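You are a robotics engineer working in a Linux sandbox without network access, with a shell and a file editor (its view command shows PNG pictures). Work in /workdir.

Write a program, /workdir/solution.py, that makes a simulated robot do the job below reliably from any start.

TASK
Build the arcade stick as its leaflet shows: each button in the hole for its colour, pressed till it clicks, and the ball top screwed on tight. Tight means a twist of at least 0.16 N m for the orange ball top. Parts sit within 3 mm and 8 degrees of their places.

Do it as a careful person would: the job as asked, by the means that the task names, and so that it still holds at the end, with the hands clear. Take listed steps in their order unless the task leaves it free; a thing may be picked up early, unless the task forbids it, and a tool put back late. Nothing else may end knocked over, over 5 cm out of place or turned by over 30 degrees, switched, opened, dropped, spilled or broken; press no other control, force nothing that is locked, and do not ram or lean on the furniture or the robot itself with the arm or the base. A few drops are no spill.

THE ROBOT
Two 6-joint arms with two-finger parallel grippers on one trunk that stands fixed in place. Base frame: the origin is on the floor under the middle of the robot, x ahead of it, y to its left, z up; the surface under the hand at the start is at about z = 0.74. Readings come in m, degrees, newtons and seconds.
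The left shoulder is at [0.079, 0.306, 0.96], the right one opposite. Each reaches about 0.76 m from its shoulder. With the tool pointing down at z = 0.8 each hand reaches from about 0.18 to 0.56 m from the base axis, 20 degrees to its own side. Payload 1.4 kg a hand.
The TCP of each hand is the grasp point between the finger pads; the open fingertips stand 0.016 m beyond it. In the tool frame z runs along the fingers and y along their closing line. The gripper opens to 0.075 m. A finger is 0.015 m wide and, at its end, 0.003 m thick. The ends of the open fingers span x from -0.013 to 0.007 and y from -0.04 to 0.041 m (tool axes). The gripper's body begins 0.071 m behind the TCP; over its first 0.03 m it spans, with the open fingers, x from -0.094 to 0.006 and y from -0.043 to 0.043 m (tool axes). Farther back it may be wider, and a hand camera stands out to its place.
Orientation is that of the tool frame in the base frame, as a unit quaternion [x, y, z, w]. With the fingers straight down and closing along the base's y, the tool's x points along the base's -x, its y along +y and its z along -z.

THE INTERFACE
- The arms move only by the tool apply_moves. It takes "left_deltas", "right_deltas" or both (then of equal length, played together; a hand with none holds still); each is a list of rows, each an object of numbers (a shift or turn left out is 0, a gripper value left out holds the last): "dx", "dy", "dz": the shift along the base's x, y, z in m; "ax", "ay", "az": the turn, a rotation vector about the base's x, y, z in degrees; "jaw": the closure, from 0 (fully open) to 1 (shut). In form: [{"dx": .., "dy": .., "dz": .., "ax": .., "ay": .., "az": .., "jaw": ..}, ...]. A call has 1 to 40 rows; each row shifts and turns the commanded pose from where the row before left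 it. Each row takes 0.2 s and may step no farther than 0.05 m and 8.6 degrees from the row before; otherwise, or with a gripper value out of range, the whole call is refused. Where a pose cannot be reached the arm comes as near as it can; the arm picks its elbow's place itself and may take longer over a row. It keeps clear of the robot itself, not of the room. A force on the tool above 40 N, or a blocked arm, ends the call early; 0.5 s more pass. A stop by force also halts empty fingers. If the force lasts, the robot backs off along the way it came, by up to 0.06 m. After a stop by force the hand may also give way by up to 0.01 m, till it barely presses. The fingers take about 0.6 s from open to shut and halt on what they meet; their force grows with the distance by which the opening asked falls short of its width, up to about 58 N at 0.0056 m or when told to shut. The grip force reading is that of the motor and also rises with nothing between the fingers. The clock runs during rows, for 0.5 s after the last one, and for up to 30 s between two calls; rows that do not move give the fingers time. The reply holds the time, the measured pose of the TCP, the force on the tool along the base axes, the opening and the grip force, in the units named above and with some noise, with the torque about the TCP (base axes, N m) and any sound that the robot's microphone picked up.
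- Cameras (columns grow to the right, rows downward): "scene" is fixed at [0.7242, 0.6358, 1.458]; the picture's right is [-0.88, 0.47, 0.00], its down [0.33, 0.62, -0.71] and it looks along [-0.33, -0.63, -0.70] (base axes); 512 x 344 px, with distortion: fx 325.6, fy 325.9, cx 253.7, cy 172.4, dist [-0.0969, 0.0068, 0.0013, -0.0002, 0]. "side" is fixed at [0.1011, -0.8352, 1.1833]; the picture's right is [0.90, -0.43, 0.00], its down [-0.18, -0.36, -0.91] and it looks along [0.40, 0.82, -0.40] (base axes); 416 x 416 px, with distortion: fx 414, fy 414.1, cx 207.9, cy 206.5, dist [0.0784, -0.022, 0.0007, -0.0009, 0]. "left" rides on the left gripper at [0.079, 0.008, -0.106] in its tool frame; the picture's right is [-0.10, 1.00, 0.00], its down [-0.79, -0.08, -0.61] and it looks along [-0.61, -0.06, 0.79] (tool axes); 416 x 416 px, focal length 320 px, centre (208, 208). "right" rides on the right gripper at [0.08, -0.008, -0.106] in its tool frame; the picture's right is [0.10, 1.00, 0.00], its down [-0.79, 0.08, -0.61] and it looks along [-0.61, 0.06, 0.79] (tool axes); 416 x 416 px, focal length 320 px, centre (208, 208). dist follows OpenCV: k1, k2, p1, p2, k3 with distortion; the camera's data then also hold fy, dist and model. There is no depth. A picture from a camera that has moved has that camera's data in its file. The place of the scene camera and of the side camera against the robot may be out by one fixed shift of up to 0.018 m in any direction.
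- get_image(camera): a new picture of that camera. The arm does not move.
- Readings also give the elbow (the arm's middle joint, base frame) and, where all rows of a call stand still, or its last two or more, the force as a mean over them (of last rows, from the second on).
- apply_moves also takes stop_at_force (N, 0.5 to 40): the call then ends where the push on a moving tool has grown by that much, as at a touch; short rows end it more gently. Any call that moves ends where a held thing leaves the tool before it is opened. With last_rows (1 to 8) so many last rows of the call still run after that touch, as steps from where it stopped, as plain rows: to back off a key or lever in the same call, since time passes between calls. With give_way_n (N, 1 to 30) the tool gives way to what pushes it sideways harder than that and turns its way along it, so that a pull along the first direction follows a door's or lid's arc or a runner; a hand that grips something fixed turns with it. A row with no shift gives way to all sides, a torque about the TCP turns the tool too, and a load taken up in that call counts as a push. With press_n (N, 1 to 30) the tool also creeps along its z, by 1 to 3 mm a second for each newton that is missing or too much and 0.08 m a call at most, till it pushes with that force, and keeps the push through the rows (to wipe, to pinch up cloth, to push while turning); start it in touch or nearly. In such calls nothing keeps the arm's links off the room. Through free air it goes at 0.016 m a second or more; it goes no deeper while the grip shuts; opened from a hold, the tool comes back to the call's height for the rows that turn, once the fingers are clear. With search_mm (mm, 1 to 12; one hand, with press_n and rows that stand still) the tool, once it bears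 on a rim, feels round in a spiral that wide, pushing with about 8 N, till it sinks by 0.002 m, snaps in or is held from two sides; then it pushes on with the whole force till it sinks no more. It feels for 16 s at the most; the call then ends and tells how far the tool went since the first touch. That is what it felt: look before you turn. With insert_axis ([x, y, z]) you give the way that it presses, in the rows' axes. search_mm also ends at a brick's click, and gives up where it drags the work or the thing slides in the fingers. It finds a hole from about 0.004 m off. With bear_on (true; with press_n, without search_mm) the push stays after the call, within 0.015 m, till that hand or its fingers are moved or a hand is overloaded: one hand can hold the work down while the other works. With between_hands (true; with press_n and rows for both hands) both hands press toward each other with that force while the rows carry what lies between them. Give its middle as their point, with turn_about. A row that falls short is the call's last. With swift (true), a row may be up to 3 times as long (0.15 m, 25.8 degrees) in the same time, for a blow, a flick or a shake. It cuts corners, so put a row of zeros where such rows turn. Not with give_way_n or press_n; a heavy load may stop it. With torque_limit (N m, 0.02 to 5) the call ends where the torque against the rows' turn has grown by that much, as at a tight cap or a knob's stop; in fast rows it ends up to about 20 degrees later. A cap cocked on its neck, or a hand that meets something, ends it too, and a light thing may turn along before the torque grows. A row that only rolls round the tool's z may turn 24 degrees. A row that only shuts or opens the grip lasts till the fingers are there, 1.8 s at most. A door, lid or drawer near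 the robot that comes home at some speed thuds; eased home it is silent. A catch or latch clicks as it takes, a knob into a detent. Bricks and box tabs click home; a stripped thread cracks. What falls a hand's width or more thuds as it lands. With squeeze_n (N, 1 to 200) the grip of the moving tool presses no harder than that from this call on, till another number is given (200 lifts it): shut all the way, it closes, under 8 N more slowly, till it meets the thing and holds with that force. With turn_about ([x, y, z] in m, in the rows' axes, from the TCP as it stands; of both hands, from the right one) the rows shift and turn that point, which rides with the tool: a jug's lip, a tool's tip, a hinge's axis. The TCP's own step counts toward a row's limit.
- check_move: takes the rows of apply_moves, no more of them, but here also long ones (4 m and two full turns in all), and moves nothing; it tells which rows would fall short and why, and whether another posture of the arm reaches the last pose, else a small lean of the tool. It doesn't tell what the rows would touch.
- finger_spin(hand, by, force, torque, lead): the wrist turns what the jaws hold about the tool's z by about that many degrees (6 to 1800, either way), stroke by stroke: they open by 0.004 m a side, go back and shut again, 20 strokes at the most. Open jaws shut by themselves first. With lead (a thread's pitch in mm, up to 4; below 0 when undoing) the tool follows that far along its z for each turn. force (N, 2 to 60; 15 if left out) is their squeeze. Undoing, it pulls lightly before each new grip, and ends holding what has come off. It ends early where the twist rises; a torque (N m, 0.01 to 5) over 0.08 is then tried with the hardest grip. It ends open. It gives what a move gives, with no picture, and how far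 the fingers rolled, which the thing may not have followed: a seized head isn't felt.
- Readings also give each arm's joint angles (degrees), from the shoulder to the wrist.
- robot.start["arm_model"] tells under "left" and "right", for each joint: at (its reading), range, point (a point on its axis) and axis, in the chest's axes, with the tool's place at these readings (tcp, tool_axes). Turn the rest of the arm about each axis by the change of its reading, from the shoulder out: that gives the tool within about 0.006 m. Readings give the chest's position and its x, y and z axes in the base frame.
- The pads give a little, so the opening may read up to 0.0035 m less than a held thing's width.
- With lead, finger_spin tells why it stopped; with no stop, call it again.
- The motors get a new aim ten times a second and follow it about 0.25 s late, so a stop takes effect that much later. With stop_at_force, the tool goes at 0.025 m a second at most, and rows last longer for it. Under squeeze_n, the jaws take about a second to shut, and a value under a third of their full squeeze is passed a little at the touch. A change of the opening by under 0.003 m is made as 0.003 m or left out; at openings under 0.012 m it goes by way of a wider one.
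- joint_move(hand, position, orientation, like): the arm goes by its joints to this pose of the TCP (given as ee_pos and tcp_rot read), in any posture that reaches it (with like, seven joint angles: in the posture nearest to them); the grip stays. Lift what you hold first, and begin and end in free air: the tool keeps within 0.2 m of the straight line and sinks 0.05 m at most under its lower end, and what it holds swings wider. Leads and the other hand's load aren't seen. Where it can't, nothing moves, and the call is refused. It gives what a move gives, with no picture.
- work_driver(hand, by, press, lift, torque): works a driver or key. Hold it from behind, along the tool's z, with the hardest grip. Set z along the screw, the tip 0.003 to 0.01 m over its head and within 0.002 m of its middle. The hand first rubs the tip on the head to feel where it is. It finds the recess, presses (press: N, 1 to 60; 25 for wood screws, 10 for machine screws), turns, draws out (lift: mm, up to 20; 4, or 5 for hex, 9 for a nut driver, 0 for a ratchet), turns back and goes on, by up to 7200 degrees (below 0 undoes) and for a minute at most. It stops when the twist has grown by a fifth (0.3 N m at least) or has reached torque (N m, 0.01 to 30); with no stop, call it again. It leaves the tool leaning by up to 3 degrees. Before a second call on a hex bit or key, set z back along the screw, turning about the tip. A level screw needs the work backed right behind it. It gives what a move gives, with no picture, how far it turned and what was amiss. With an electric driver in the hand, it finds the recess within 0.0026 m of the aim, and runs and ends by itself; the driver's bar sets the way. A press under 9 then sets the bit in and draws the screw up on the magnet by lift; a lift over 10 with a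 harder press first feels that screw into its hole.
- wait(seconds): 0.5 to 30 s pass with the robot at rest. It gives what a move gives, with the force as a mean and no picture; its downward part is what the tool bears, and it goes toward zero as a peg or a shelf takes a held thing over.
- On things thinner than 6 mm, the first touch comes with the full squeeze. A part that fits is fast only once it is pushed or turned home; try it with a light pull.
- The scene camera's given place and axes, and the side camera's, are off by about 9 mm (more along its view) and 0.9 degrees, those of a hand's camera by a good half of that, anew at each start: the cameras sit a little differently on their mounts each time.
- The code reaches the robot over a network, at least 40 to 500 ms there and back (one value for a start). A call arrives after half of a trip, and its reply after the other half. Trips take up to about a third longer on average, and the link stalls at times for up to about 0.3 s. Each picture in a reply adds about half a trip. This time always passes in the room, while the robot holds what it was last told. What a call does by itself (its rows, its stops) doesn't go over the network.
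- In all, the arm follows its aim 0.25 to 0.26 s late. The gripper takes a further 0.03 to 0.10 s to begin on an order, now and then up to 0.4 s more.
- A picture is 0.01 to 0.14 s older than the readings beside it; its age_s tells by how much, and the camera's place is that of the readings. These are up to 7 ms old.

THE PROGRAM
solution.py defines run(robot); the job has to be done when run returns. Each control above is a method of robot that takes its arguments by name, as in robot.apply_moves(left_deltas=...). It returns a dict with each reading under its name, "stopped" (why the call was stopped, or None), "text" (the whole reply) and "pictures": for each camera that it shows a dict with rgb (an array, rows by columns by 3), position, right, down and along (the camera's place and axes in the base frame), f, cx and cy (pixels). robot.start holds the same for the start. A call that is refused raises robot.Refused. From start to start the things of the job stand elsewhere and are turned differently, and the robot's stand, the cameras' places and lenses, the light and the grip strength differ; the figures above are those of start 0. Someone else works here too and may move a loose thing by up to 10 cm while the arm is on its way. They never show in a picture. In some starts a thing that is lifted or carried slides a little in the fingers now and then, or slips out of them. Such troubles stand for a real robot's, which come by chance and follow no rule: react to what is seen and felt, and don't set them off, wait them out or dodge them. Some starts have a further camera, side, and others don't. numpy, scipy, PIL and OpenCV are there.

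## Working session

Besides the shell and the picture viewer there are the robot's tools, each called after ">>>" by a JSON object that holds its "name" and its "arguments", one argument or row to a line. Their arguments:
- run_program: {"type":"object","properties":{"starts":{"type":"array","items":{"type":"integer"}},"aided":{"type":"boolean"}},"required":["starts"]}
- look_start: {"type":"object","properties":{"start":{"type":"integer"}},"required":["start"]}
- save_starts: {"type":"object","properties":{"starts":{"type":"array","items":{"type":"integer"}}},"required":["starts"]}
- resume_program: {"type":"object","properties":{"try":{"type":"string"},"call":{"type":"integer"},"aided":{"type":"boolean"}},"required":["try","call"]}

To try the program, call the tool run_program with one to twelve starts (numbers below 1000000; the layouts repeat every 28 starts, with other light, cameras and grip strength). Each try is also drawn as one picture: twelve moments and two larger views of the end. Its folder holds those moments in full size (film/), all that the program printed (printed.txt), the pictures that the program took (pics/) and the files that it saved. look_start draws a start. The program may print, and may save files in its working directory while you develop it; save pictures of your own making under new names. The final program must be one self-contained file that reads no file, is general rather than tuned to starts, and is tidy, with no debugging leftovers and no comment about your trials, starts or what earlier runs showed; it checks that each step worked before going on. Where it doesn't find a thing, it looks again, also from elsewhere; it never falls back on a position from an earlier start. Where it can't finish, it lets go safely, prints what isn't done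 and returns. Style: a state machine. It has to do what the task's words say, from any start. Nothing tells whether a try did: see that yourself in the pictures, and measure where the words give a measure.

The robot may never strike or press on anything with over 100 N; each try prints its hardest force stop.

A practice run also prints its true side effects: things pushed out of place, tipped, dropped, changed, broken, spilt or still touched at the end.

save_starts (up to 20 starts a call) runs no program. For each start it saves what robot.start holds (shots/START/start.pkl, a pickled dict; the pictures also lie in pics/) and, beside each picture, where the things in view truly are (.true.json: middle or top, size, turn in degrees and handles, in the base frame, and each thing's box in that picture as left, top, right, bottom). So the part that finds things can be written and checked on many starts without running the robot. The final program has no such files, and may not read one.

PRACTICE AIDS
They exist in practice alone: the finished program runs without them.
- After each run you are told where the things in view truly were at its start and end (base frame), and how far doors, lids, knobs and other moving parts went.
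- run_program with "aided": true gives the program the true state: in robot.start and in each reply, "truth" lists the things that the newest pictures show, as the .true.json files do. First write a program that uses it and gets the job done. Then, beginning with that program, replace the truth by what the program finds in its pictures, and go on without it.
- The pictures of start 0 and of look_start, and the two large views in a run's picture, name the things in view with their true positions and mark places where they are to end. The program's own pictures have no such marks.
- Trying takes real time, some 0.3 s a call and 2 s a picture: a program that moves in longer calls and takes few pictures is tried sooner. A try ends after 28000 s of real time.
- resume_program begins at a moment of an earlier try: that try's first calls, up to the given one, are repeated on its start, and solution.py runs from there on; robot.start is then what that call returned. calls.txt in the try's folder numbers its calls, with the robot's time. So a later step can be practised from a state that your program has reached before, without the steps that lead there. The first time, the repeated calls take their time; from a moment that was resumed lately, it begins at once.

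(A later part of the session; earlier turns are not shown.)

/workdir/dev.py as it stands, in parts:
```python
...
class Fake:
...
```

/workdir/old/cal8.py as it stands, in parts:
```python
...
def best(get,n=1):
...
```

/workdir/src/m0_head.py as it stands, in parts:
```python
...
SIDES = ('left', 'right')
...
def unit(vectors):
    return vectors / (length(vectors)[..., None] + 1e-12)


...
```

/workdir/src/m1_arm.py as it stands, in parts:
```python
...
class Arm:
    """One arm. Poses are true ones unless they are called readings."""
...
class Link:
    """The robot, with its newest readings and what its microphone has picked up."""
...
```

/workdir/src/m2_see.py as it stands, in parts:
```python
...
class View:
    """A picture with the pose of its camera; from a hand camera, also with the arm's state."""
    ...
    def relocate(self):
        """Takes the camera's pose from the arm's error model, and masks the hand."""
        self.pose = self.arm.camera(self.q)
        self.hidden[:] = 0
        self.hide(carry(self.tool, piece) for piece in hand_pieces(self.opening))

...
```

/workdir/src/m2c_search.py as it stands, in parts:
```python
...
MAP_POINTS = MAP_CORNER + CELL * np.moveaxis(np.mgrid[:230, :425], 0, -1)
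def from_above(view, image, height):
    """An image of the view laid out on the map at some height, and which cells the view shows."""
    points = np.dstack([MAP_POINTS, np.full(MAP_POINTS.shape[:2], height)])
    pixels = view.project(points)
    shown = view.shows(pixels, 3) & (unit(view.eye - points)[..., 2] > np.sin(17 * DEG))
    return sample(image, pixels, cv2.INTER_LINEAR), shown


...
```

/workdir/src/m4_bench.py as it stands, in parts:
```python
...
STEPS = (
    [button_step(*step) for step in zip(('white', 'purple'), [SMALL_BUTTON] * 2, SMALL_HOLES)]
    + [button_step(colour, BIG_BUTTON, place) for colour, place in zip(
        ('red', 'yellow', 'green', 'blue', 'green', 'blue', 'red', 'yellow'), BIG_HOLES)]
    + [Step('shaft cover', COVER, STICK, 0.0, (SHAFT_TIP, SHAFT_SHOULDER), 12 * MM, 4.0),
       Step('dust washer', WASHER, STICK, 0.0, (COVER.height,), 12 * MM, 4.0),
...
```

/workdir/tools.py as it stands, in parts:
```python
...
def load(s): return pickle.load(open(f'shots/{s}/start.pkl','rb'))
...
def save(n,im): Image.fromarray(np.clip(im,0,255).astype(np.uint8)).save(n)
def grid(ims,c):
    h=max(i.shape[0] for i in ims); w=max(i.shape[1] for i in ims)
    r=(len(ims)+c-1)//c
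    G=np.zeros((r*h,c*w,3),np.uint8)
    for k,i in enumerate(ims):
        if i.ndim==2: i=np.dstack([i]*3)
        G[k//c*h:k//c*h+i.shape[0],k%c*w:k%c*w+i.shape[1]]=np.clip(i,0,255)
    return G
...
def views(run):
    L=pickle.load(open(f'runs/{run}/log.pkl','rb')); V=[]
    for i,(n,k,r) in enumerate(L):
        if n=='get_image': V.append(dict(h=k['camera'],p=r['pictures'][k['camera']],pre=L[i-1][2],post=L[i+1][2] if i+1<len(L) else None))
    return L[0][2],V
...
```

```bash
cd /workdir && for f in g1.py gb.sh wrap.py dev.py lg.py tools.py t9.py t11.py lab.py e9.py; do echo "#### $f"; cat $f; done
```

```text
#### g1.py
def run(robot):
    R = Logged(robot); b = Builder(R); b.find_parts = None; state = b.look_around; t0 = time.time()
    try:
        while state: state = state()
        T = {(t['name'], tuple(t['centre'])): t for x in R.log for t in x[2].get('truth', [])}
        c = next(t for t in T.values() if 'case' in t['name'])
        print('case', mm(b.bench.case[:2, 3] - c['centre'][:2]), round(bearing(b.bench.case[:3, 0]) / DEG - c['yaw'], 1), [(len(h.arm.misfits), h.arm.misfits.max().round(1)) for h in b.hands], len(b.views), '%.0fs' % (time.time() - t0))
        pickle.dump(dict(case=b.bench.case, T=list(T.values()), errors=[(h.arm.errors, h.arm.error_spread) for h in b.hands], start=robot.start, views=[dict(rgb=v.rgb.astype(np.uint8), q=v.q, side=v.arm.side, opening=v.opening) for v in b.views]), open('views.pkl', 'wb'))
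    except Exception: R.dump(); raise
#### gb.sh
cd /workdir; cat src/m*.py wrap.py $1 > solution.py && python3 -c "import solution"
#### wrap.py

import pickle, time, traceback
np.set_printoptions(precision=2, suppress=True, linewidth=170)
mm = lambda d: (np.array(d) * 1e3).round(1)
class Logged:
    def __init__(s, robot): s.r = robot; s.start = robot.start; s.Refused = robot.Refused; s.log = [('start', None, robot.start)]
    def __getattr__(s, n):
        def f(**k):
            r = getattr(s.r, n)(**k); s.log.append((n, k, r)); return r
        return f
    def dump(s): pickle.dump(s.log, open('log.pkl', 'wb'))
#### dev.py
"helpers for offline work: core = the modules of src in one namespace"
import glob, pickle, sys, time, types, numpy as np, cv2
from tools import up, save, grid, load, truth
np.set_printoptions(precision=3, suppress=True, linewidth=170)
def core(files=None):
    m = types.ModuleType('core'); sys.modules['core'] = m
    for f in files or sorted(glob.glob('/workdir/src/m*.py')): exec(compile(open(f).read(), f, 'exec'), m.__dict__)
    return m
C = core(); globals().update({k: v for k, v in C.__dict__.items() if not k.startswith('__')})
def case_of(T):
    c = [x for x in T if 'case' in x['name']][0]
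    return shift(*c['centre'][:2], 0.796) @ turn('z', c['yaw'] * DEG)
class Fake:
    def __init__(s, st): s.start = st
#### lg.py
from dev import *
def log(run): return pickle.load(open(f'/workdir/runs/{run}/log.pkl','rb'))
def extra(r):
    return [l for l in r['text'].split('\n') if not l.startswith(('clock','left_','right_','chest')) and 'joints allow' not in l]
def pics(L,idx,k=1,crop=None,cols=4,name='v/a.png',gamma=0.7):
    ims=[]
    for i in idx:
        im=list(L[i][2]['pictures'].values())[0]['rgb']
        if crop: im=im[crop[1]:crop[3],crop[0]:crop[2]]
        im=(255*(up(im,k)/255.).clip(0,1)**gamma).astype(np.uint8); cv2.putText(im,str(i),(4,16),0,0.6,(255,255,0),2); ims.append(im)
    save(name,grid(ims,cols))
SHAPE={st.name:st.shape for st in STEPS}
class FakeArm:
    def __init__(s,m): s.m=m
    def mount(s): return s.m
def fits(run,L=None):
    L=L or log(run); F=pickle.load(open(f'/workdir/runs/{run}/fits.pkl','rb'))
    for d in F:
        v=View(list(L[d['i']][2]['pictures'].values())[0]); v.pose=d['pose']; v.opening=d['opening']; v.arm=FakeArm(invert(d['tool'])@d['pose']); v.truth=L[d['i']][2].get('truth')
        v.hide(carry(d['tool'],p) for p in hand_pieces(v.opening)); d['view']=v; d['shape']=SHAPE[d['name']]
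    return F
def draw(v,shape,pose,size=300,txt='',half=None,dots=True):
    P=v.project(carry(pose,shape.hull())).clip(0,415); c=(P.min(0)+P.max(0))/2; half=half or max((P.max(0)-P.min(0)).max()*0.65,12); k=size/2/half
    M=np.array([[k,0,size/2-k*c[0]],[0,k,size/2-k*c[1]]]); im=cv2.warpAffine(v.rgb,M,(size,size),flags=cv2.INTER_CUBIC)
    im=(255*(im/max(np.percentile(im,98),1)).clip(0,1)**0.7).astype(np.uint8)
    if dots:
      for u in seen_edges(v,shape,pose)[1]: cv2.circle(im,tuple(np.rint((M@np.r_[u,1])*8).astype(int)),8,(255,0,255),-1,shift=3)
    im=np.ascontiguousarray(im[::-1,::-1]); cv2.putText(im,txt,(3,14),0,0.45,(0,255,255),1); return im
def showfits(F,size=300,cols=5,name='v/a.png'):
    save(name,grid([draw(d['view'],d['shape'],d['seen'],size,'%d s%.2f u%.1f'%(d['i'],d['score'],d['surprise'])) for d in F],cols))
#### tools.py
import pickle, json, numpy as np, cv2
from PIL import Image
def load(s): return pickle.load(open(f'shots/{s}/start.pkl','rb'))
def truth(s,c='scene'): return json.load(open(f'shots/{s}/pics/000_{c}.true.json'))['things']
def up(im,k,interp=cv2.INTER_CUBIC): return cv2.resize(im,None,fx=k,fy=k,interpolation=interp)
def save(n,im): Image.fromarray(np.clip(im,0,255).astype(np.uint8)).save(n)
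def grid(ims,c):
    h=max(i.shape[0] for i in ims); w=max(i.shape[1] for i in ims)
    r=(len(ims)+c-1)//c
    G=np.zeros((r*h,c*w,3),np.uint8)
    for k,i in enumerate(ims):
        if i.ndim==2: i=np.dstack([i]*3)
        G[k//c*h:k//c*h+i.shape[0],k%c*w:k%c*w+i.shape[1]]=np.clip(i,0,255)
    return G
def ray(p,u,v):
    K=np.array([[p['f'],0,p['cx']],[0,p.get('fy',p['f']),p['cy']],[0,0,1]])
    x,y=cv2.undistortPoints(np.array([[[u,v]]],float),K,np.array(p.get('dist',np.zeros(5)),float))[0,0]
    return np.array(p['right'])*x+np.array(p['down'])*y+np.array(p['along'])
def back(p,u,v,z):
    r=ray(p,u,v); c=np.array(p['position']); return c+r*(z-c[2])/r[2]
def tri(obs):
    A=np.zeros((3,3));b=np.zeros(3)
    for p,u,v in obs:
        r=ray(p,u,v); r/=np.linalg.norm(r); M=np.eye(3)-np.outer(r,r); A+=M; b+=M@p['position']
    return np.linalg.solve(A,b)
def proj(p,X):
    X=np.atleast_2d(X)-np.array(p['position']); R=np.array([p['right'],p['down'],p['along']])
    c=X@R.T; x=c[:,0]/c[:,2]; y=c[:,1]/c[:,2]
    if 'dist' in p:
        k1,k2,p1,p2,k3=p['dist']; r=x*x+y*y; g=1+k1*r+k2*r*r+k3*r**3
        x,y=x*g+2*p1*x*y+p2*(r+2*x*x),y*g+p1*(r+2*y*y)+2*p2*x*y
    return np.c_[x*p['f']+p['cx'],y*p.get('fy',p['f'])+p['cy']]
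def views(run):
    L=pickle.load(open(f'runs/{run}/log.pkl','rb')); V=[]
    for i,(n,k,r) in enumerate(L):
        if n=='get_image': V.append(dict(h=k['camera'],p=r['pictures'][k['camera']],pre=L[i-1][2],post=L[i+1][2] if i+1<len(L) else None))
    return L[0][2],V
def case_truth(st):
    c=[x for x in st['truth'] if 'case' in x['name']][0]; return np.array(c['centre']),c['yaw']
def rectify(p,c,yaw,z,res=0.0005,ext=(0.18,0.13)):
    X,Y=np.meshgrid(np.arange(-ext[0],ext[0],res),-np.arange(-ext[1],ext[1],res)); a=np.radians(yaw)
    W=np.dstack([c[0]+np.cos(a)*X-np.sin(a)*Y,c[1]+np.sin(a)*X+np.cos(a)*Y,0*X+z])
    uv=proj(p,W.reshape(-1,3)).reshape(*X.shape,2).astype(np.float32)
    return cv2.remap(p['rgb'],uv[...,0],uv[...,1],cv2.INTER_CUBIC)
#### t9.py
from dev import *
import json,os
def alltruth(s):
    T={}
    for f in sorted(glob.glob(f'shots/{s}/pics/*.true.json')):
        for t in json.load(open(f))['things']: T[(t['name'],tuple(t['centre']))]=t
    return list(T.values())
if __name__=='__main__':
  B=np.array([[0.06,0.3],[0.06,-0.3]]); ims=[]
  for s in range(28):
    T=alltruth(s); c=case_of(T); d=lambda p:length(B-np.array(p)[:2])
    holes=carry(c,np.c_[np.vstack([SMALL_HOLES,BIG_HOLES]),np.zeros(10)]); st=carry(c,np.r_[STICK,0][None])[0]; pr=carry(c,np.array([[0,-.074,0]]))[0]
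    parts=[t for t in T if any(w in t['name'] for w in ('button','cover','washer','ball top','palm'))]
    far=sorted([(d(t['centre']).min(),t['name'].split()[-1][:4]) for t in parts])[::-1]
    near=min(d(t['centre']).min() for t in parts)
    print(s,len(parts),'holes %.2f'%max(d(h).min() for h in holes),'stick',d(st).round(2),'rest',d(pr).round(2),'far',' '.join('%s%.3f'%(n,x) for x,n in far if x>0.62),'near %.2f'%near,'y %.2f..%.2f x %.2f..%.2f'%(min(t['centre'][1] for t in parts),max(t['centre'][1] for t in parts),min(t['centre'][0] for t in parts),max(t['centre'][0] for t in parts)))
    im=cv2.resize(load(s)['pictures']['scene']['rgb'],(320,215),interpolation=cv2.INTER_AREA); cv2.putText(im,str(s),(4,16),0,0.6,(255,255,0),2); ims.append(im)
  save('v/a.png',grid(ims,5))
#### t11.py
from dev import *
from t9 import alltruth
def name_of(t):
    n = t['name']
    return n.replace('small ', '').replace('arcade ', '') if 'button' in n else next((k for k in ('shaft cover', 'dust washer', 'ball top', 'palm rest') if k in n), None)
SH = {st.name: st.shape for st in STEPS}
def bench_of(s):
    T=alltruth(s); B=Bench(); B.case=case_of(T); B.others=[block(np.eye(4), (-0.2, -0.37, 0.7), (0.15, 0.37, 0.76))]
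    for t in T:
        n=name_of(t)
        if n:
            sh=SH[n]; P=shift(*t['centre'])@turn('z',t['yaw']*DEG)@turn('y',t['tilt']*DEG)@shift(z=-sh.height/2)
            B.loose.append(Part(n,sh,Guess(sh.resting(P,0.754 if sh is WASHER else 0.74),columns(MM,MM,0,0,0,0))))
            if sh is WASHER: B.others.append(block(shift(*t['centre'][:2],0.74)@turn('z',t['yaw']*DEG)@shift(0,-0.028),(-.062,-.056,0),(.062,.056,.005)))
    return B
def desc(tool): 
    return '%2.0f'%((np.pi-tilt_of(tool))/DEG)
if __name__=='__main__':
  for s in map(int,sys.argv[1:]):
    B=bench_of(s); link=Link(Fake(load(s))); arms=[Arm(link,h) for h in SIDES]; o=[]; t0=time.time()
    for st in STEPS:
        part=next(p for p in B.loose if p.name==st.name); txt=''
        for k in range(4):
            S=B.solids(part)
            g=np.array([(x,y,0.74) for x in np.arange(0.22,0.62,0.05) for y in np.arange(-0.3,0.7,0.05)]); g=g[np.min([x.distance(g+0.01*UP) for x in S],0)>(0.05 if st.shape is not REST else 0.12)]
            g=g[np.argsort(length(g-B.case[:3,3]))[:30]]
            spots=list(rigid(np.eye(3),g))
            if st.shape is REST: spots=[x@turn('z',a) for x in spots[:12] for a in np.arange(0,180,20)*DEG]
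            tr=plan_transfer(arms,st,part.guess.pose,st.seat(B.case,st.release),spots,S)
            if tr is None: txt+='NONE(%.3f)'%min(length((part.guess.pose[:3,3]-a.chain.base)[:2]) for a in arms); break
            txt+=tr.arm.side[0].upper()+desc(tr.take).strip()
            if tr.final: break
            part.guess=Guess(tr.bring@invert(tr.take)@part.guess.pose,part.guess.doubt)
        o.append(txt); B.loose.remove(part); B.fitted.append(st)
    print(s,' '.join(o),'%.0fs'%(time.time()-t0),flush=True)
#### lab.py

import pickle, time
np.set_printoptions(precision=2, suppress=True, linewidth=170)
mm = lambda d: (np.array(d) * 1e3).round(1)
class Logged:
    def __init__(s, robot): s.r = robot; s.start = robot.start; s.Refused = robot.Refused; s.log = [('start', None, robot.start)]
    def __getattr__(s, n):
        def f(**k):
            r = getattr(s.r, n)(**k); s.log.append((n, k, r)); return r
        return f
    def dump(s): pickle.dump(s.log, open('log.pkl', 'wb'))
def name_of(t):
    n = t['name']
    return n.replace('small ', '').replace('arcade ', '') if 'button' in n else next((k for k in ('shaft cover', 'dust washer', 'ball top', 'palm rest') if k in n), None)
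SHAPE_OF = {st.name: st.shape for st in STEPS}
FITS = []
_fit_part = fit_part
def fit_part(view, shape, guess, draws=30):
    f = _fit_part(view, shape, guess, draws)
    FITS.append(dict(i=len(LAB.robot.log) - 1, pose=view.pose, tool=view.tool, opening=view.opening, name=next(k for k, v in SHAPE_OF.items() if v is shape), guess=(guess.pose, guess.doubt), fit=f.pose, seen=f.seen, score=f.score, surprise=f.surprise)); return f
class Lab:
    def __init__(s, robot):
        global LAB; LAB = s
        s.robot = Logged(robot); s.link = Link(s.robot); s.arms = {h: Arm(s.link, h) for h in SIDES}; s.bench = Bench(); s.hands = {h: Hand(a, s.bench) for h, a in s.arms.items()}
        s.T = {}; s.upd(); c = s.T['grey arcade stick case'][0]; s.bench.case = shift(*c['centre'][:2], 0.796) @ turn('z', c['yaw'] * DEG)

        for t in s.link.state['truth']:
            n = name_of(t)
            if n: s.bench.loose.append(Part(n, SHAPE_OF[n], s.guess(t)))
    def guess(s, t):
        sh = SHAPE_OF[name_of(t)]
        return Guess(shift(*t['centre'][:2], t['foot_top_z'][0]) @ turn('z', t['yaw'] * DEG), columns(2 * MM, 2 * MM, 0.3 * MM, 0, 0, DEG * (sh is REST)))
    def upd(s):
        d = {}
        for t in s.link.state['truth']: d.setdefault(t['name'], []).append(t)
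        s.T.update(d)
    def tr(s, name, near):
        s.upd(); L = [t for v in s.T.values() for t in v if name_of(t) == name]
        return min(L, key=lambda t: length(np.array(t['centre'][:2]) - near[:2]))
    def pic(s, c): s.link.call('get_image', camera=c); s.upd()
    def calibrate(s, hand, n=7):
        arm = hand.arm; B = s.bench; case0 = B.case
        rng = np.random.default_rng(0); N = 1500; mid = carry(B.case, np.array([[0.0, 0.015, 0]]))[0]
        az = bearing(mid - arm.chain.base)
        P = tool_pose(np.zeros(3), az + rng.uniform(-80, 80, N) * DEG, rng.uniform(-25, 35, N) * DEG) @ turn('x', rng.uniform(-15, 15, N) * DEG)
        cam = P @ arm.mount(); aim = unit(cam[:, :3, 2] - 0.3 * cam[:, :3, 1])
        P[:, :3, 3] = mid + rng.normal(size=(N, 3)) * [.04, .04, 0] - aim * rng.uniform(0.2, 0.3, (N, 1)) - cam[:, :3, 3]
        q = arm.joints_for(P); q = q[arm.slack(q) > 4 * DEG]; q = q[clearance(arm, q, hand_balls(arm, 0.075), B.solids(), 0.04) > 0.035]
        ch = [q[length(q - q.mean(0)).argmin()]]
        while len(ch) < n: ch.append(q[np.min([length((q - c) * [3, 2, 2, 1, 1.5, 0.7]) for c in ch], 0).argmax()])
        V = []; sp = np.r_[1e-5, 1e-5, 1e-6, 1e-6, 1e-6, 1 * DEG if not hasattr(s, 'once') else 1e-5]; s.once = 1
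        for c in ch:
            hand.travel(arm.true_pose(c), 0.075); v = hand.look(); V.append(v); g = sight_case(v, Guess(B.case, np.diag(sp)))
            if g: arm.sightings.append(g); B.case = arm.calibrate(case0, sp)
        arm.finger_fit = fit_fingers(arm, V); B.case = arm.calibrate(case0, sp)
        print('cal', arm.side, arm.misfits.round(1), (arm.errors[OFFSETS] / DEG).round(1))
    def n(s): return len(s.robot.log) - 1
    def show(s, arm, tag=''):
        st = s.link.state; txt = [l.split('; the commanded')[0] for l in st['text'].split('\n') if not l.startswith(('clock','left_','right_','chest')) and 'joints allow' not in l]
        print(s.n(), tag, 'p', mm(arm.pose[:3, 3]), 'F', arm.read('wrist_force'), 'Tz', arm.read('ft_torque')[2], 'w', round(arm.opening * 1e3, 1), arm.read('grip_force'), '|', ' '.join(txt)[:260])
    def rel(s, step):
        to = step.seat(s.bench.case, 0)[:3, 3]; t = s.tr(step.name, to); d = (np.array(t['centre']) - to - step.shape.height / 2 * UP) * 1e3
        return 'truth %s %d' % (d.round(), t['tilt'])
    def dump(s): s.robot.dump(); pickle.dump(FITS, open('fits.pkl', 'wb'))
def run(robot):
    L = Lab(robot)
    try: experiment(L)
    finally: L.dump()
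#### e9.py
def experiment(L):
    B = L.bench; H = L.hands['left']; arm = H.arm; L.hands['right'].park(); L.calibrate(H)
    rng = np.random.default_rng(0)
    def fetch(step):
        part = min((p for p in B.loose if p.name == step.name), key=lambda p: length(p.guess.pose[:3, 3] - arm.chain.base))
        tr = plan_transfer([arm], step, part.guess.pose, step.seat(B.case, step.release), [], B.solids(part))
        H.take(part, tr.take); g = invert(tr.bring) @ step.seat(B.case, step.release)
        print(L.n(), step.name, 'lean %.0f' % (180 - tilt_of(tr.take) / DEG), 'w', mm(arm.opening), 'inside', mm(carry(H.part.guess.pose, step.shape.middle[None])[0]), [round(f['score'], 2) for f in FITS[-3:]])
        return tr
    def trials(step, tr, offs):
        top = step.rims[0]
        for k, r in enumerate(offs):
            H.travel(shift(z=top + 0.025 - step.release) @ tr.bring); arm.descend(shift(z=top + 0.012 - step.release) @ tr.bring)
            inside, case = H.aim(step); off = r * MM * np.exp(1j * rng.uniform(0, 6.3)); at = H.seating(step, inside, shift(off.real, off.imag) @ case)
            o = '%d off %s s%.2f/%.1f' % (L.n(), mm([off.real, off.imag]), FITS[-1]['score'], FITS[-1]['surprise'])
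            for rim in step.rims:
                n = L.n(); ok = H.feel_in(at, rim); d = (arm.pose @ inside)[:3, 3] - step.seat(case, 0)[:3, 3]
                o += ' | %s %d %s' % (ok, (L.n() - n) // 2, mm(d))
                if not ok: break
            H.look(); print(o, L.rel(step))
            if k < len(offs) - 1: arm.go(at(top + 0.015), stride=0.004)
        return at
    st = STEPS[10]; tr = fetch(st); at = trials(st, tr, [0, 0, 0, 1, 2, 2, 3, 3, 0]); arm.descend(at(st.release)); H.let_go(UP); B.fitted.append(st); H.look(); print(L.rel(st))
    st = STEPS[11]; tr = fetch(st); at = trials(st, tr, [0, 0, 0, 1, 1, 2, 2, 3, 3, 0]); arm.descend(at(st.release)); H.let_go(UP); B.fitted.append(st); H.look(); print(L.rel(st))
    st = STEPS[13]; tr = fetch(st); at = trials(st, tr, [0, 0, 1, 2, 3, 0]); H.let_go(UP); H.look(); print(L.rel(st))
    st = STEPS[12]; tr = fetch(st); at = trials(st, tr, [0])
    mid = carry(arm.pose @ H.part.guess.pose, BALL.middle[None])[0]; head = bearing(mid - arm.chain.base)
    arm.grip(0.06); H.part = None; H.look(); print(L.rel(st))
    T = lambda a: tool_pose(mid, head + a * DEG, 28 * DEG) @ shift(z=-0.007)
    A = [a for a in range(-80, 81, 4) if arm.slack(arm.joints_for(T(a))) > 2 * DEG]; print(A[0], A[-1])
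    arm.follow(arm.joints_for(np.array([T(0)])))
    for k in range(40):
        arm.follow(arm.joints_for(np.array([T(a) for a in (A[len(A) // 2:] if k == 0 else A)[::2] + A[-1:]])), swing=8.2 * DEG)
        arm.rows([STILL], opening=0, squeeze_n=10); L.show(arm, 'shut') if k < 2 else 0
        stop = arm.follow(arm.joints_for(np.array([T(a) for a in A[::-1]])), torque_limit=0.2); L.show(arm, 'turned')
        arm.rows([STILL], opening=0.06)
        if k % 3 == 0 or stop: H.look(); t = L.tr(st.name, mid); print(L.rel(st), t['yaw'])
        if stop and k > 3: break
    H.rise(UP)
```

>>> {"name": "run_program", "arguments": {
  "starts": [112,116,119,126,130,138,121,135],
  "aided": true
}}

```text
start 112: the program ran to its end; ended at 254 s after 97 calls; force stops 0; side effects: none; picture: runs/023_start112/film.png
truly, at the start (base frame, m): grey arcade stick case middle [0.509, -0.104, 0.789], turned -93.0 degrees; black shaft cover middle [0.661, 0.073, 0.755], turned -107.0 degrees; white dust washer middle [0.583, 0.175, 0.755], turned -90.0 degrees; wooden palm rest middle [0.439, 0.281, 0.748], turned -1.0 degrees; red arcade button middle [0.356, -0.301, 0.756], turned 46.0 degrees; yellow arcade button middle [0.593, 0.372, 0.756], turned -7.0 degrees; green arcade button middle [0.417, -0.379, 0.756], turned -136.0 degrees; blue arcade button middle [0.417, -0.476, 0.756], turned 83.0 degrees; green arcade button middle [0.295, 0.099, 0.756], turned -25.0 degrees; blue arcade button middle [0.604, -0.377, 0.756], turned -157.0 degrees; red arcade button middle [0.512, -0.377, 0.756], turned -20.0 degrees; yellow arcade button middle [0.398, 0.125, 0.756], turned -175.0 degrees; small white arcade button middle [0.344, -0.201, 0.756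], turned 179.0 degrees; small purple arcade button middle [0.748, 0.136, 0.756], turned -99.0 degrees; orange ball top middle [0.664, 0.144, 0.756], turned -2.0 degrees; black pickup middle [0.43, -0.54, 0.757], turned -90.0 degrees
truly, at the end (base frame, m): grey arcade stick case middle [0.509, -0.104, 0.789], turned -93.0 degrees; black shaft cover middle [0.661, 0.073, 0.755], turned -107.0 degrees; white dust washer middle [0.583, 0.175, 0.755], turned -90.0 degrees; wooden palm rest middle [0.439, 0.281, 0.748], turned -1.0 degrees; red arcade button middle [0.356, -0.301, 0.756], turned 46.0 degrees; yellow arcade button middle [0.593, 0.372, 0.756], turned -7.0 degrees; green arcade button middle [0.417, -0.379, 0.756], turned -136.0 degrees; blue arcade button middle [0.417, -0.476, 0.756], turned 83.0 degrees; green arcade button middle [0.295, 0.099, 0.756], turned -25.0 degrees; blue arcade button middle [0.604, -0.377, 0.756], turned -157.0 degrees; red arcade button middle [0.512, -0.377, 0.756], turned -20.0 degrees; yellow arcade button middle [0.398, 0.125, 0.756], turned -175.0 degrees; small white arcade button middle [0.344, -0.201, 0.756], turned 179.0 degrees; small purple arcade button middle [0.748, 0.136, 0.756], turned -99.0 degrees; orange ball top middle [0.664, 0.144, 0.756], turned -2.0 degrees; black pickup middle [0.43, -0.54, 0.757], turned -90.0 degrees
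case [-2.6 -1.2] 0.2 [(11, np.float64(2.1)), (14, np.float64(4.3))] 43 64s

start 116: the program ran to its end; ended at 235 s after 97 calls; force stops 0; side effects: none; picture: runs/023_start116/film.png
truly, at the start (base frame, m): grey arcade stick case middle [0.368, -0.118, 0.789], turned 33.0 degrees; black shaft cover middle [0.446, 0.185, 0.755], turned -31.0 degrees; white dust washer middle [0.583, 0.175, 0.755], turned -90.0 degrees; wooden palm rest middle [0.316, 0.347, 0.748], turned 3.0 degrees; red arcade button middle [0.624, -0.299, 0.756], turned 53.0 degrees; yellow arcade button middle [0.649, 0.146, 0.756], turned 172.0 degrees; green arcade button middle [0.521, -0.362, 0.756], turned -68.0 degrees; blue arcade button middle [0.303, -0.376, 0.756], turned 128.0 degrees; green arcade button middle [0.505, 0.318, 0.756], turned -54.0 degrees; blue arcade button middle [0.427, -0.353, 0.756], turned 79.0 degrees; red arcade button middle [0.633, -0.152, 0.756], turned 35.0 degrees; yellow arcade button middle [0.433, 0.121, 0.756], turned -143.0 degrees; small white arcade button middle [0.369, -0.319, 0.756], turned -41.0 degrees; small purple arcade button middle [0.371, 0.085, 0.756], turned 139.0 degrees; orange ball top middle [0.185, 0.118, 0.756], turned 81.0 degrees; black pickup middle [0.43, -0.54, 0.757], turned -90.0 degrees
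truly, at the end (base frame, m): grey arcade stick case middle [0.368, -0.118, 0.789], turned 33.0 degrees; black shaft cover middle [0.446, 0.185, 0.755], turned -31.0 degrees; white dust washer middle [0.583, 0.175, 0.755], turned -90.0 degrees; wooden palm rest middle [0.316, 0.347, 0.748], turned 3.0 degrees; red arcade button middle [0.624, -0.299, 0.756], turned 53.0 degrees; yellow arcade button middle [0.649, 0.146, 0.756], turned 172.0 degrees; green arcade button middle [0.521, -0.362, 0.756], turned -68.0 degrees; blue arcade button middle [0.303, -0.376, 0.756], turned 128.0 degrees; green arcade button middle [0.505, 0.318, 0.756], turned -54.0 degrees; blue arcade button middle [0.427, -0.353, 0.756], turned 79.0 degrees; red arcade button middle [0.633, -0.152, 0.756], turned 35.0 degrees; yellow arcade button middle [0.433, 0.121, 0.756], turned -143.0 degrees; small white arcade button middle [0.369, -0.319, 0.756], turned -41.0 degrees; small purple arcade button middle [0.371, 0.085, 0.756], turned 139.0 degrees; orange ball top middle [0.185, 0.118, 0.756], turned 81.0 degrees; black pickup middle [0.43, -0.54, 0.757], turned -90.0 degrees
case [-2.3 -0.5] 0.3 [(12, np.float64(3.2)), (14, np.float64(3.1))] 43 60s

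start 119: the program ran to its end; ended at 228 s after 99 calls; force stops 0; side effects: none; picture: runs/023_start119/film.png
truly, at the start (base frame, m): grey arcade stick case middle [0.465, -0.03, 0.789], turned -90.0 degrees; black shaft cover middle [0.579, 0.318, 0.747], turned -166.0 degrees; white dust washer middle [0.616, 0.241, 0.755], turned -81.0 degrees; wooden palm rest middle [0.282, 0.257, 0.748], turned -86.0 degrees; red arcade button middle [0.307, -0.122, 0.756], turned 150.0 degrees; yellow arcade button middle [0.295, 0.08, 0.756], turned -13.0 degrees; green arcade button middle [0.572, -0.258, 0.756], turned -62.0 degrees; blue arcade button middle [0.362, -0.346, 0.756], turned -136.0 degrees; green arcade button middle [0.505, 0.358, 0.756], turned -104.0 degrees; blue arcade button middle [0.632, -0.164, 0.756], turned 131.0 degrees; red arcade button middle [0.48, -0.36, 0.756], turned 30.0 degrees; yellow arcade button middle [0.427, 0.403, 0.756], turned -173.0 degrees; small white arcade button middle [0.394, -0.26, 0.756], turned 23.0 degrees; small purple arcade button middle [0.637, -0.092, 0.756], turned -64.0 degrees; orange ball top middle [0.61, -0.008, 0.756], turned -3.0 degrees; black pickup middle [0.43, -0.49, 0.757], turned -90.0 degrees
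truly, at the end (base frame, m): grey arcade stick case middle [0.465, -0.03, 0.789], turned -90.0 degrees; black shaft cover middle [0.579, 0.318, 0.747], turned -166.0 degrees; white dust washer middle [0.616, 0.241, 0.755], turned -81.0 degrees; wooden palm rest middle [0.282, 0.257, 0.748], turned -86.0 degrees; red arcade button middle [0.307, -0.122, 0.756], turned 150.0 degrees; yellow arcade button middle [0.295, 0.08, 0.756], turned -13.0 degrees; green arcade button middle [0.572, -0.258, 0.756], turned -62.0 degrees; blue arcade button middle [0.362, -0.346, 0.756], turned -136.0 degrees; green arcade button middle [0.505, 0.358, 0.756], turned -104.0 degrees; blue arcade button middle [0.632, -0.164, 0.756], turned 131.0 degrees; red arcade button middle [0.48, -0.36, 0.756], turned 30.0 degrees; yellow arcade button middle [0.427, 0.403, 0.756], turned -173.0 degrees; small white arcade button middle [0.394, -0.26, 0.756], turned 23.0 degrees; small purple arcade button middle [0.637, -0.092, 0.756], turned -64.0 degrees; orange ball top middle [0.61, -0.008, 0.756], turned -3.0 degrees; black pickup middle [0.43, -0.49, 0.757], turned -90.0 degrees
case [ 2.7 -0.7] -0.3 [(11, np.float64(2.5)), (12, np.float64(4.1))] 43 61s

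start 126: the program ran to its end; ended at 219 s after 96 calls; force stops 0; side effects: none; picture: runs/023_start126/film.png
truly, at the start (base frame, m): grey arcade stick case middle [0.465, -0.13, 0.789], turned -90.0 degrees; black shaft cover middle [0.493, 0.15, 0.747], turned 58.0 degrees; white dust washer middle [0.594, 0.122, 0.755], turned -119.0 degrees; wooden palm rest middle [0.364, 0.29, 0.748], turned 3.0 degrees; red arcade button middle [0.376, -0.419, 0.756], turned -106.0 degrees; yellow arcade button middle [0.414, 0.09, 0.756], turned -102.0 degrees; green arcade button middle [0.623, -0.425, 0.756], turned -7.0 degrees; blue arcade button middle [0.62, -0.09, 0.756], turned -170.0 degrees; green arcade button middle [0.263, 0.039, 0.756], turned 173.0 degrees; blue arcade button middle [0.606, -0.169, 0.756], turned 178.0 degrees; red arcade button middle [0.566, -0.34, 0.756], turned -65.0 degrees; yellow arcade button middle [0.398, 0.176, 0.756], turned -99.0 degrees; small white arcade button middle [0.625, -0.285, 0.756], turned -31.0 degrees; small purple arcade button middle [0.243, -0.029, 0.756], turned -38.0 degrees; orange ball top middle [0.264, -0.094, 0.756], turned -80.0 degrees; black pickup middle [0.43, -0.59, 0.757], turned -90.0 degrees
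truly, at the end (base frame, m): grey arcade stick case middle [0.465, -0.13, 0.789], turned -90.0 degrees; black shaft cover middle [0.493, 0.15, 0.747], turned 58.0 degrees; white dust washer middle [0.594, 0.122, 0.755], turned -119.0 degrees; wooden palm rest middle [0.364, 0.29, 0.748], turned 3.0 degrees; red arcade button middle [0.376, -0.419, 0.756], turned -106.0 degrees; yellow arcade button middle [0.414, 0.09, 0.756], turned -102.0 degrees; green arcade button middle [0.623, -0.425, 0.756], turned -7.0 degrees; blue arcade button middle [0.62, -0.09, 0.756], turned -170.0 degrees; green arcade button middle [0.263, 0.039, 0.756], turned 173.0 degrees; blue arcade button middle [0.606, -0.169, 0.756], turned 178.0 degrees; red arcade button middle [0.566, -0.34, 0.756], turned -65.0 degrees; yellow arcade button middle [0.398, 0.176, 0.756], turned -99.0 degrees; small white arcade button middle [0.625, -0.285, 0.756], turned -31.0 degrees; small purple arcade button middle [0.243, -0.029, 0.756], turned -38.0 degrees; orange ball top middle [0.264, -0.094, 0.756], turned -80.0 degrees; black pickup middle [0.43, -0.59, 0.757], turned -90.0 degrees
case [-2.9  1. ] 0.9 [(11, np.float64(2.9)), (14, np.float64(6.4))] 43 60s

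start 130: the program ran to its end; ended at 247 s after 99 calls; force stops 0; side effects: none; picture: runs/023_start130/film.png
truly, at the start (base frame, m): grey arcade stick case middle [0.368, 0.06, 0.789], turned 169.0 degrees; black shaft cover middle [0.664, 0.17, 0.755], turned -9.0 degrees; white dust washer middle [0.659, 0.338, 0.755], turned -92.0 degrees; wooden palm rest middle [0.43, 0.453, 0.748], turned -177.0 degrees; red arcade button middle [0.649, -0.194, 0.756], turned 28.0 degrees; yellow arcade button middle [0.195, 0.244, 0.756], turned 122.0 degrees; green arcade button middle [0.647, -0.114, 0.756], turned -53.0 degrees; blue arcade button middle [0.444, -0.221, 0.756], turned -118.0 degrees; green arcade button middle [0.483, 0.359, 0.756], turned 4.0 degrees; blue arcade button middle [0.52, 0.237, 0.756], turned -47.0 degrees; red arcade button middle [0.62, -0.041, 0.756], turned -165.0 degrees; yellow arcade button middle [0.592, 0.208, 0.756], turned 170.0 degrees; small white arcade button middle [0.342, -0.283, 0.756], turned 48.0 degrees; small purple arcade button middle [0.512, 0.528, 0.756], turned -23.0 degrees; orange ball top middle [0.353, 0.278, 0.756], turned 46.0 degrees; black pickup middle [0.43, -0.39, 0.757], turned -90.0 degrees
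truly, at the end (base frame, m): grey arcade stick case middle [0.368, 0.06, 0.789], turned 169.0 degrees; black shaft cover middle [0.664, 0.17, 0.755], turned -9.0 degrees; white dust washer middle [0.659, 0.338, 0.755], turned -92.0 degrees; wooden palm rest middle [0.43, 0.453, 0.748], turned -177.0 degrees; red arcade button middle [0.649, -0.194, 0.756], turned 28.0 degrees; yellow arcade button middle [0.195, 0.244, 0.756], turned 122.0 degrees; green arcade button middle [0.647, -0.114, 0.756], turned -53.0 degrees; blue arcade button middle [0.444, -0.221, 0.756], turned -118.0 degrees; green arcade button middle [0.483, 0.359, 0.756], turned 4.0 degrees; blue arcade button middle [0.52, 0.237, 0.756], turned -47.0 degrees; red arcade button middle [0.62, -0.041, 0.756], turned -165.0 degrees; yellow arcade button middle [0.592, 0.208, 0.756], turned 170.0 degrees; small white arcade button middle [0.342, -0.283, 0.756], turned 48.0 degrees; small purple arcade button middle [0.512, 0.528, 0.756], turned -23.0 degrees; orange ball top middle [0.353, 0.278, 0.756], turned 46.0 degrees; silver pickup middle [0.43, -0.465, 0.757], turned -90.0 degrees
case [-0.8 -1. ] 0.2 [(14, np.float64(2.8)), (12, np.float64(4.5))] 43 111s

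start 138: the program ran to its end; ended at 229 s after 97 calls; force stops 0; side effects: none; picture: runs/023_start138/film.png
truly, at the start (base frame, m): grey arcade stick case middle [0.465, -0.13, 0.789], turned -90.0 degrees; black shaft cover middle [0.321, -0.03, 0.755], turned 96.0 degrees; white dust washer middle [0.545, 0.15, 0.755], turned -92.0 degrees; wooden palm rest middle [0.526, 0.337, 0.748], turned -148.0 degrees; red arcade button middle [0.273, -0.182, 0.756], turned -26.0 degrees; yellow arcade button middle [0.678, 0.154, 0.756], turned -58.0 degrees; green arcade button middle [0.496, -0.341, 0.756], turned 151.0 degrees; blue arcade button middle [0.207, -0.208, 0.756], turned 172.0 degrees; green arcade button middle [0.269, 0.15, 0.756], turned 151.0 degrees; blue arcade button middle [0.635, -0.257, 0.756], turned -101.0 degrees; red arcade button middle [0.575, -0.478, 0.756], turned 97.0 degrees; yellow arcade button middle [0.423, 0.194, 0.756], turned 13.0 degrees; small white arcade button middle [0.437, -0.39, 0.756], turned -99.0 degrees; orange ball top middle [0.602, 0.017, 0.756], turned 174.0 degrees; black pickup middle [0.43, -0.59, 0.757], turned -90.0 degrees; lever parts board middle [0.517, 0.151, 0.747], turned -92.0 degrees
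truly, at the end (base frame, m): grey arcade stick case middle [0.465, -0.13, 0.789], turned -90.0 degrees; black shaft cover middle [0.321, -0.03, 0.755], turned 96.0 degrees; white dust washer middle [0.545, 0.15, 0.755], turned -92.0 degrees; wooden palm rest middle [0.526, 0.337, 0.748], turned -148.0 degrees; red arcade button middle [0.273, -0.182, 0.756], turned -26.0 degrees; yellow arcade button middle [0.678, 0.154, 0.756], turned -58.0 degrees; green arcade button middle [0.496, -0.341, 0.756], turned 151.0 degrees; blue arcade button middle [0.207, -0.208, 0.756], turned 172.0 degrees; green arcade button middle [0.269, 0.15, 0.756], turned 151.0 degrees; blue arcade button middle [0.635, -0.257, 0.756], turned -101.0 degrees; red arcade button middle [0.575, -0.478, 0.756], turned 97.0 degrees; yellow arcade button middle [0.423, 0.194, 0.756], turned 13.0 degrees; small white arcade button middle [0.437, -0.39, 0.756], turned -99.0 degrees; orange ball top middle [0.602, 0.017, 0.756], turned 174.0 degrees; black pickup middle [0.43, -0.59, 0.757], turned -90.0 degrees; silver pickup middle [0.43, -0.665, 0.757], turned -90.0 degrees
case [-1.7 -0.2] 0.3 [(10, np.float64(2.1)), (15, np.float64(4.1))] 43 63s

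start 121: the program ran to its end; ended at 228 s after 98 calls; force stops 0; side effects: none; picture: runs/023_start121/film.png
truly, at the start (base frame, m): grey arcade stick case middle [0.515, -0.08, 0.789], turned -90.0 degrees; black shaft cover middle [0.493, 0.109, 0.755], turned 47.0 degrees; white dust washer middle [0.638, 0.173, 0.755], turned -104.0 degrees; wooden palm rest middle [0.57, 0.356, 0.748], turned 170.0 degrees; red arcade button middle [0.303, -0.357, 0.756], turned -168.0 degrees; yellow arcade button middle [0.363, 0.137, 0.756], turned 125.0 degrees; green arcade button middle [0.772, -0.265, 0.756], turned -127.0 degrees; blue arcade button middle [0.687, -0.208, 0.756], turned 122.0 degrees; green arcade button middle [0.462, 0.164, 0.756], turned 80.0 degrees; blue arcade button middle [0.369, -0.09, 0.756], turned -107.0 degrees; red arcade button middle [0.538, -0.268, 0.756], turned -83.0 degrees; yellow arcade button middle [0.367, 0.01, 0.756], turned -99.0 degrees; small white arcade button middle [0.565, -0.355, 0.756], turned 153.0 degrees; small purple arcade button middle [0.313, -0.117, 0.756], turned 176.0 degrees; orange ball top middle [0.667, -0.013, 0.756], turned -91.0 degrees
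truly, at the end (base frame, m): grey arcade stick case middle [0.515, -0.08, 0.789], turned -90.0 degrees; black shaft cover middle [0.493, 0.109, 0.755], turned 47.0 degrees; white dust washer middle [0.638, 0.173, 0.755], turned -104.0 degrees; wooden palm rest middle [0.57, 0.356, 0.748], turned 170.0 degrees; red arcade button middle [0.303, -0.357, 0.756], turned -168.0 degrees; yellow arcade button middle [0.363, 0.137, 0.756], turned 125.0 degrees; green arcade button middle [0.772, -0.265, 0.756], turned -127.0 degrees; blue arcade button middle [0.687, -0.208, 0.756], turned 122.0 degrees; green arcade button middle [0.462, 0.164, 0.756], turned 80.0 degrees; blue arcade button middle [0.369, -0.09, 0.756], turned -107.0 degrees; red arcade button middle [0.538, -0.268, 0.756], turned -83.0 degrees; yellow arcade button middle [0.367, 0.01, 0.756], turned -99.0 degrees; small white arcade button middle [0.565, -0.355, 0.756], turned 153.0 degrees; small purple arcade button middle [0.313, -0.117, 0.756], turned 176.0 degrees; orange ball top middle [0.667, -0.013, 0.756], turned -91.0 degrees; black pickup middle [0.48, -0.54, 0.757], turned -90.0 degrees
case [-2.  -0.7] 0.1 [(11, np.float64(1.9)), (14, np.float64(3.2))] 43 62s

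start 135: the program ran to its end; ended at 252 s after 98 calls; force stops 0; side effects: none; picture: runs/023_start135/film.png
truly, at the start (base frame, m): grey arcade stick case middle [0.437, -0.033, 0.789], turned -4.0 degrees; black shaft cover middle [0.659, -0.062, 0.755], turned 84.0 degrees; white dust washer middle [0.621, 0.175, 0.755], turned -88.0 degrees; wooden palm rest middle [0.402, 0.367, 0.748], turned 67.0 degrees; red arcade button middle [0.234, -0.259, 0.756], turned -32.0 degrees; yellow arcade button middle [0.223, 0.044, 0.756], turned -123.0 degrees; green arcade button middle [0.436, -0.268, 0.756], turned 103.0 degrees; blue arcade button middle [0.679, -0.294, 0.756], turned -145.0 degrees; green arcade button middle [0.474, 0.182, 0.756], turned -81.0 degrees; blue arcade button middle [0.491, -0.184, 0.756], turned -64.0 degrees; red arcade button middle [0.561, -0.356, 0.756], turned -63.0 degrees; yellow arcade button middle [0.344, 0.15, 0.756], turned 93.0 degrees; small white arcade button middle [0.638, -0.108, 0.756], turned 127.0 degrees; small purple arcade button middle [0.436, 0.12, 0.756], turned -12.0 degrees; orange ball top middle [0.61, 0.315, 0.756], turned -29.0 degrees
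truly, at the end (base frame, m): grey arcade stick case middle [0.437, -0.033, 0.789], turned -4.0 degrees; black shaft cover middle [0.659, -0.062, 0.755], turned 84.0 degrees; white dust washer middle [0.621, 0.175, 0.755], turned -88.0 degrees; wooden palm rest middle [0.402, 0.367, 0.748], turned 67.0 degrees; red arcade button middle [0.234, -0.259, 0.756], turned -32.0 degrees; yellow arcade button middle [0.223, 0.044, 0.756], turned -123.0 degrees; green arcade button middle [0.436, -0.268, 0.756], turned 103.0 degrees; blue arcade button middle [0.679, -0.294, 0.756], turned -145.0 degrees; green arcade button middle [0.474, 0.182, 0.756], turned -81.0 degrees; blue arcade button middle [0.491, -0.184, 0.756], turned -64.0 degrees; red arcade button middle [0.561, -0.356, 0.756], turned -63.0 degrees; yellow arcade button middle [0.344, 0.15, 0.756], turned 93.0 degrees; small white arcade button middle [0.638, -0.108, 0.756], turned 127.0 degrees; small purple arcade button middle [0.436, 0.12, 0.756], turned -12.0 degrees; orange ball top middle [0.61, 0.315, 0.756], turned -29.0 degrees; black pickup middle [0.48, -0.54, 0.757], turned -90.0 degrees
case [ 0.3 -1.1] -0.4 [(12, np.float64(5.8)), (13, np.float64(4.5))] 43 63s
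```

```bash
cd /workdir && cat > sv.py <<'EOF'
"loads saved surveys"
from dev import *
def name_of(t):
    n = t['name']
    return n.replace('small ', '').replace('arcade ', '') if 'button' in n else next((k for k in ('shaft cover', 'dust washer', 'ball top', 'palm rest') if k in n), None)
SH = {st.name: st.shape for st in STEPS}
def surveys(): return sorted(p.split('/')[-2] for p in glob.glob('/workdir/runs/*/views.pkl'))
def survey(run):
    D = pickle.load(open(f'/workdir/runs/{run}/views.pkl', 'rb')); link = Link(Fake(D['start'])); arms = {h: Arm(link, h) for h in SIDES}
    for h, (e, s) in zip(SIDES, D['errors']): arms[h].errors, arms[h].error_spread, arms[h].calibrated = e, s, True
    V = []
    for d in D['views']:
        a = arms[d['side']]; p = dict(D['start']['pictures'][d['side']], rgb=d['rgb']); v = View(p, a); v.q, v.opening = d['q'], d['opening']; v.relocate(); V.append(v)
    return D, arms, V
def mosaic(V, h=0.74):
    S = np.zeros(MAP_POINTS.shape[:2] + (3,)); best = np.zeros(MAP_POINTS.shape[:2]); N = 0 * best
    for v in V:
        im, sh = from_above(v, v.rgb, h); w = sh * unit(v.eye - np.dstack([MAP_POINTS, 0 * best + h]))[..., 2]; k = w > best; S[k] = im[k]; best[k] = w[k]; N += sh
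    return S[::-1, ::-1], N[::-1, ::-1]
EOF
cat > t15.py <<'EOF'
from sv import *
ims=[]
for r in surveys():
    D,arms,V=survey(r); S,N=mosaic(V); im=np.ascontiguousarray(255*(S/255).clip(0,1)**0.8).astype(np.uint8); cv2.putText(im,r[4:],(4,16),0,0.5,(255,255,0),1); ims.append(im)
    print(r, sorted(set(t['name'] for t in D['T'] if not name_of(t))), sum(bool(name_of(t)) for t in D['T']))
save('v/a.png',grid(ims,3))
EOF
python3 t15.py
```

```text
Traceback (most recent call last):
  File "/workdir/t15.py", line 4, in <module>
    D,arms,V=survey(r); S,N=mosaic(V); im=np.ascontiguousarray(255*(S/255).clip(0,1)**0.8).astype(np.uint8); cv2.putText(im,r[4:],(4,16),0,0.5,(255,255,0),1); ims.append(im)
             ~~~~~~^^^
  File "/workdir/sv.py", line 9, in survey
    D = pickle.load(open(f'/workdir/runs/{run}/views.pkl', 'rb')); link = Link(Fake(D['start'])); arms = {h: Arm(link, h) for h in SIDES}
                                                                                    ~^^^^^^^^^
TypeError: list indices must be integers or slices, not str
```

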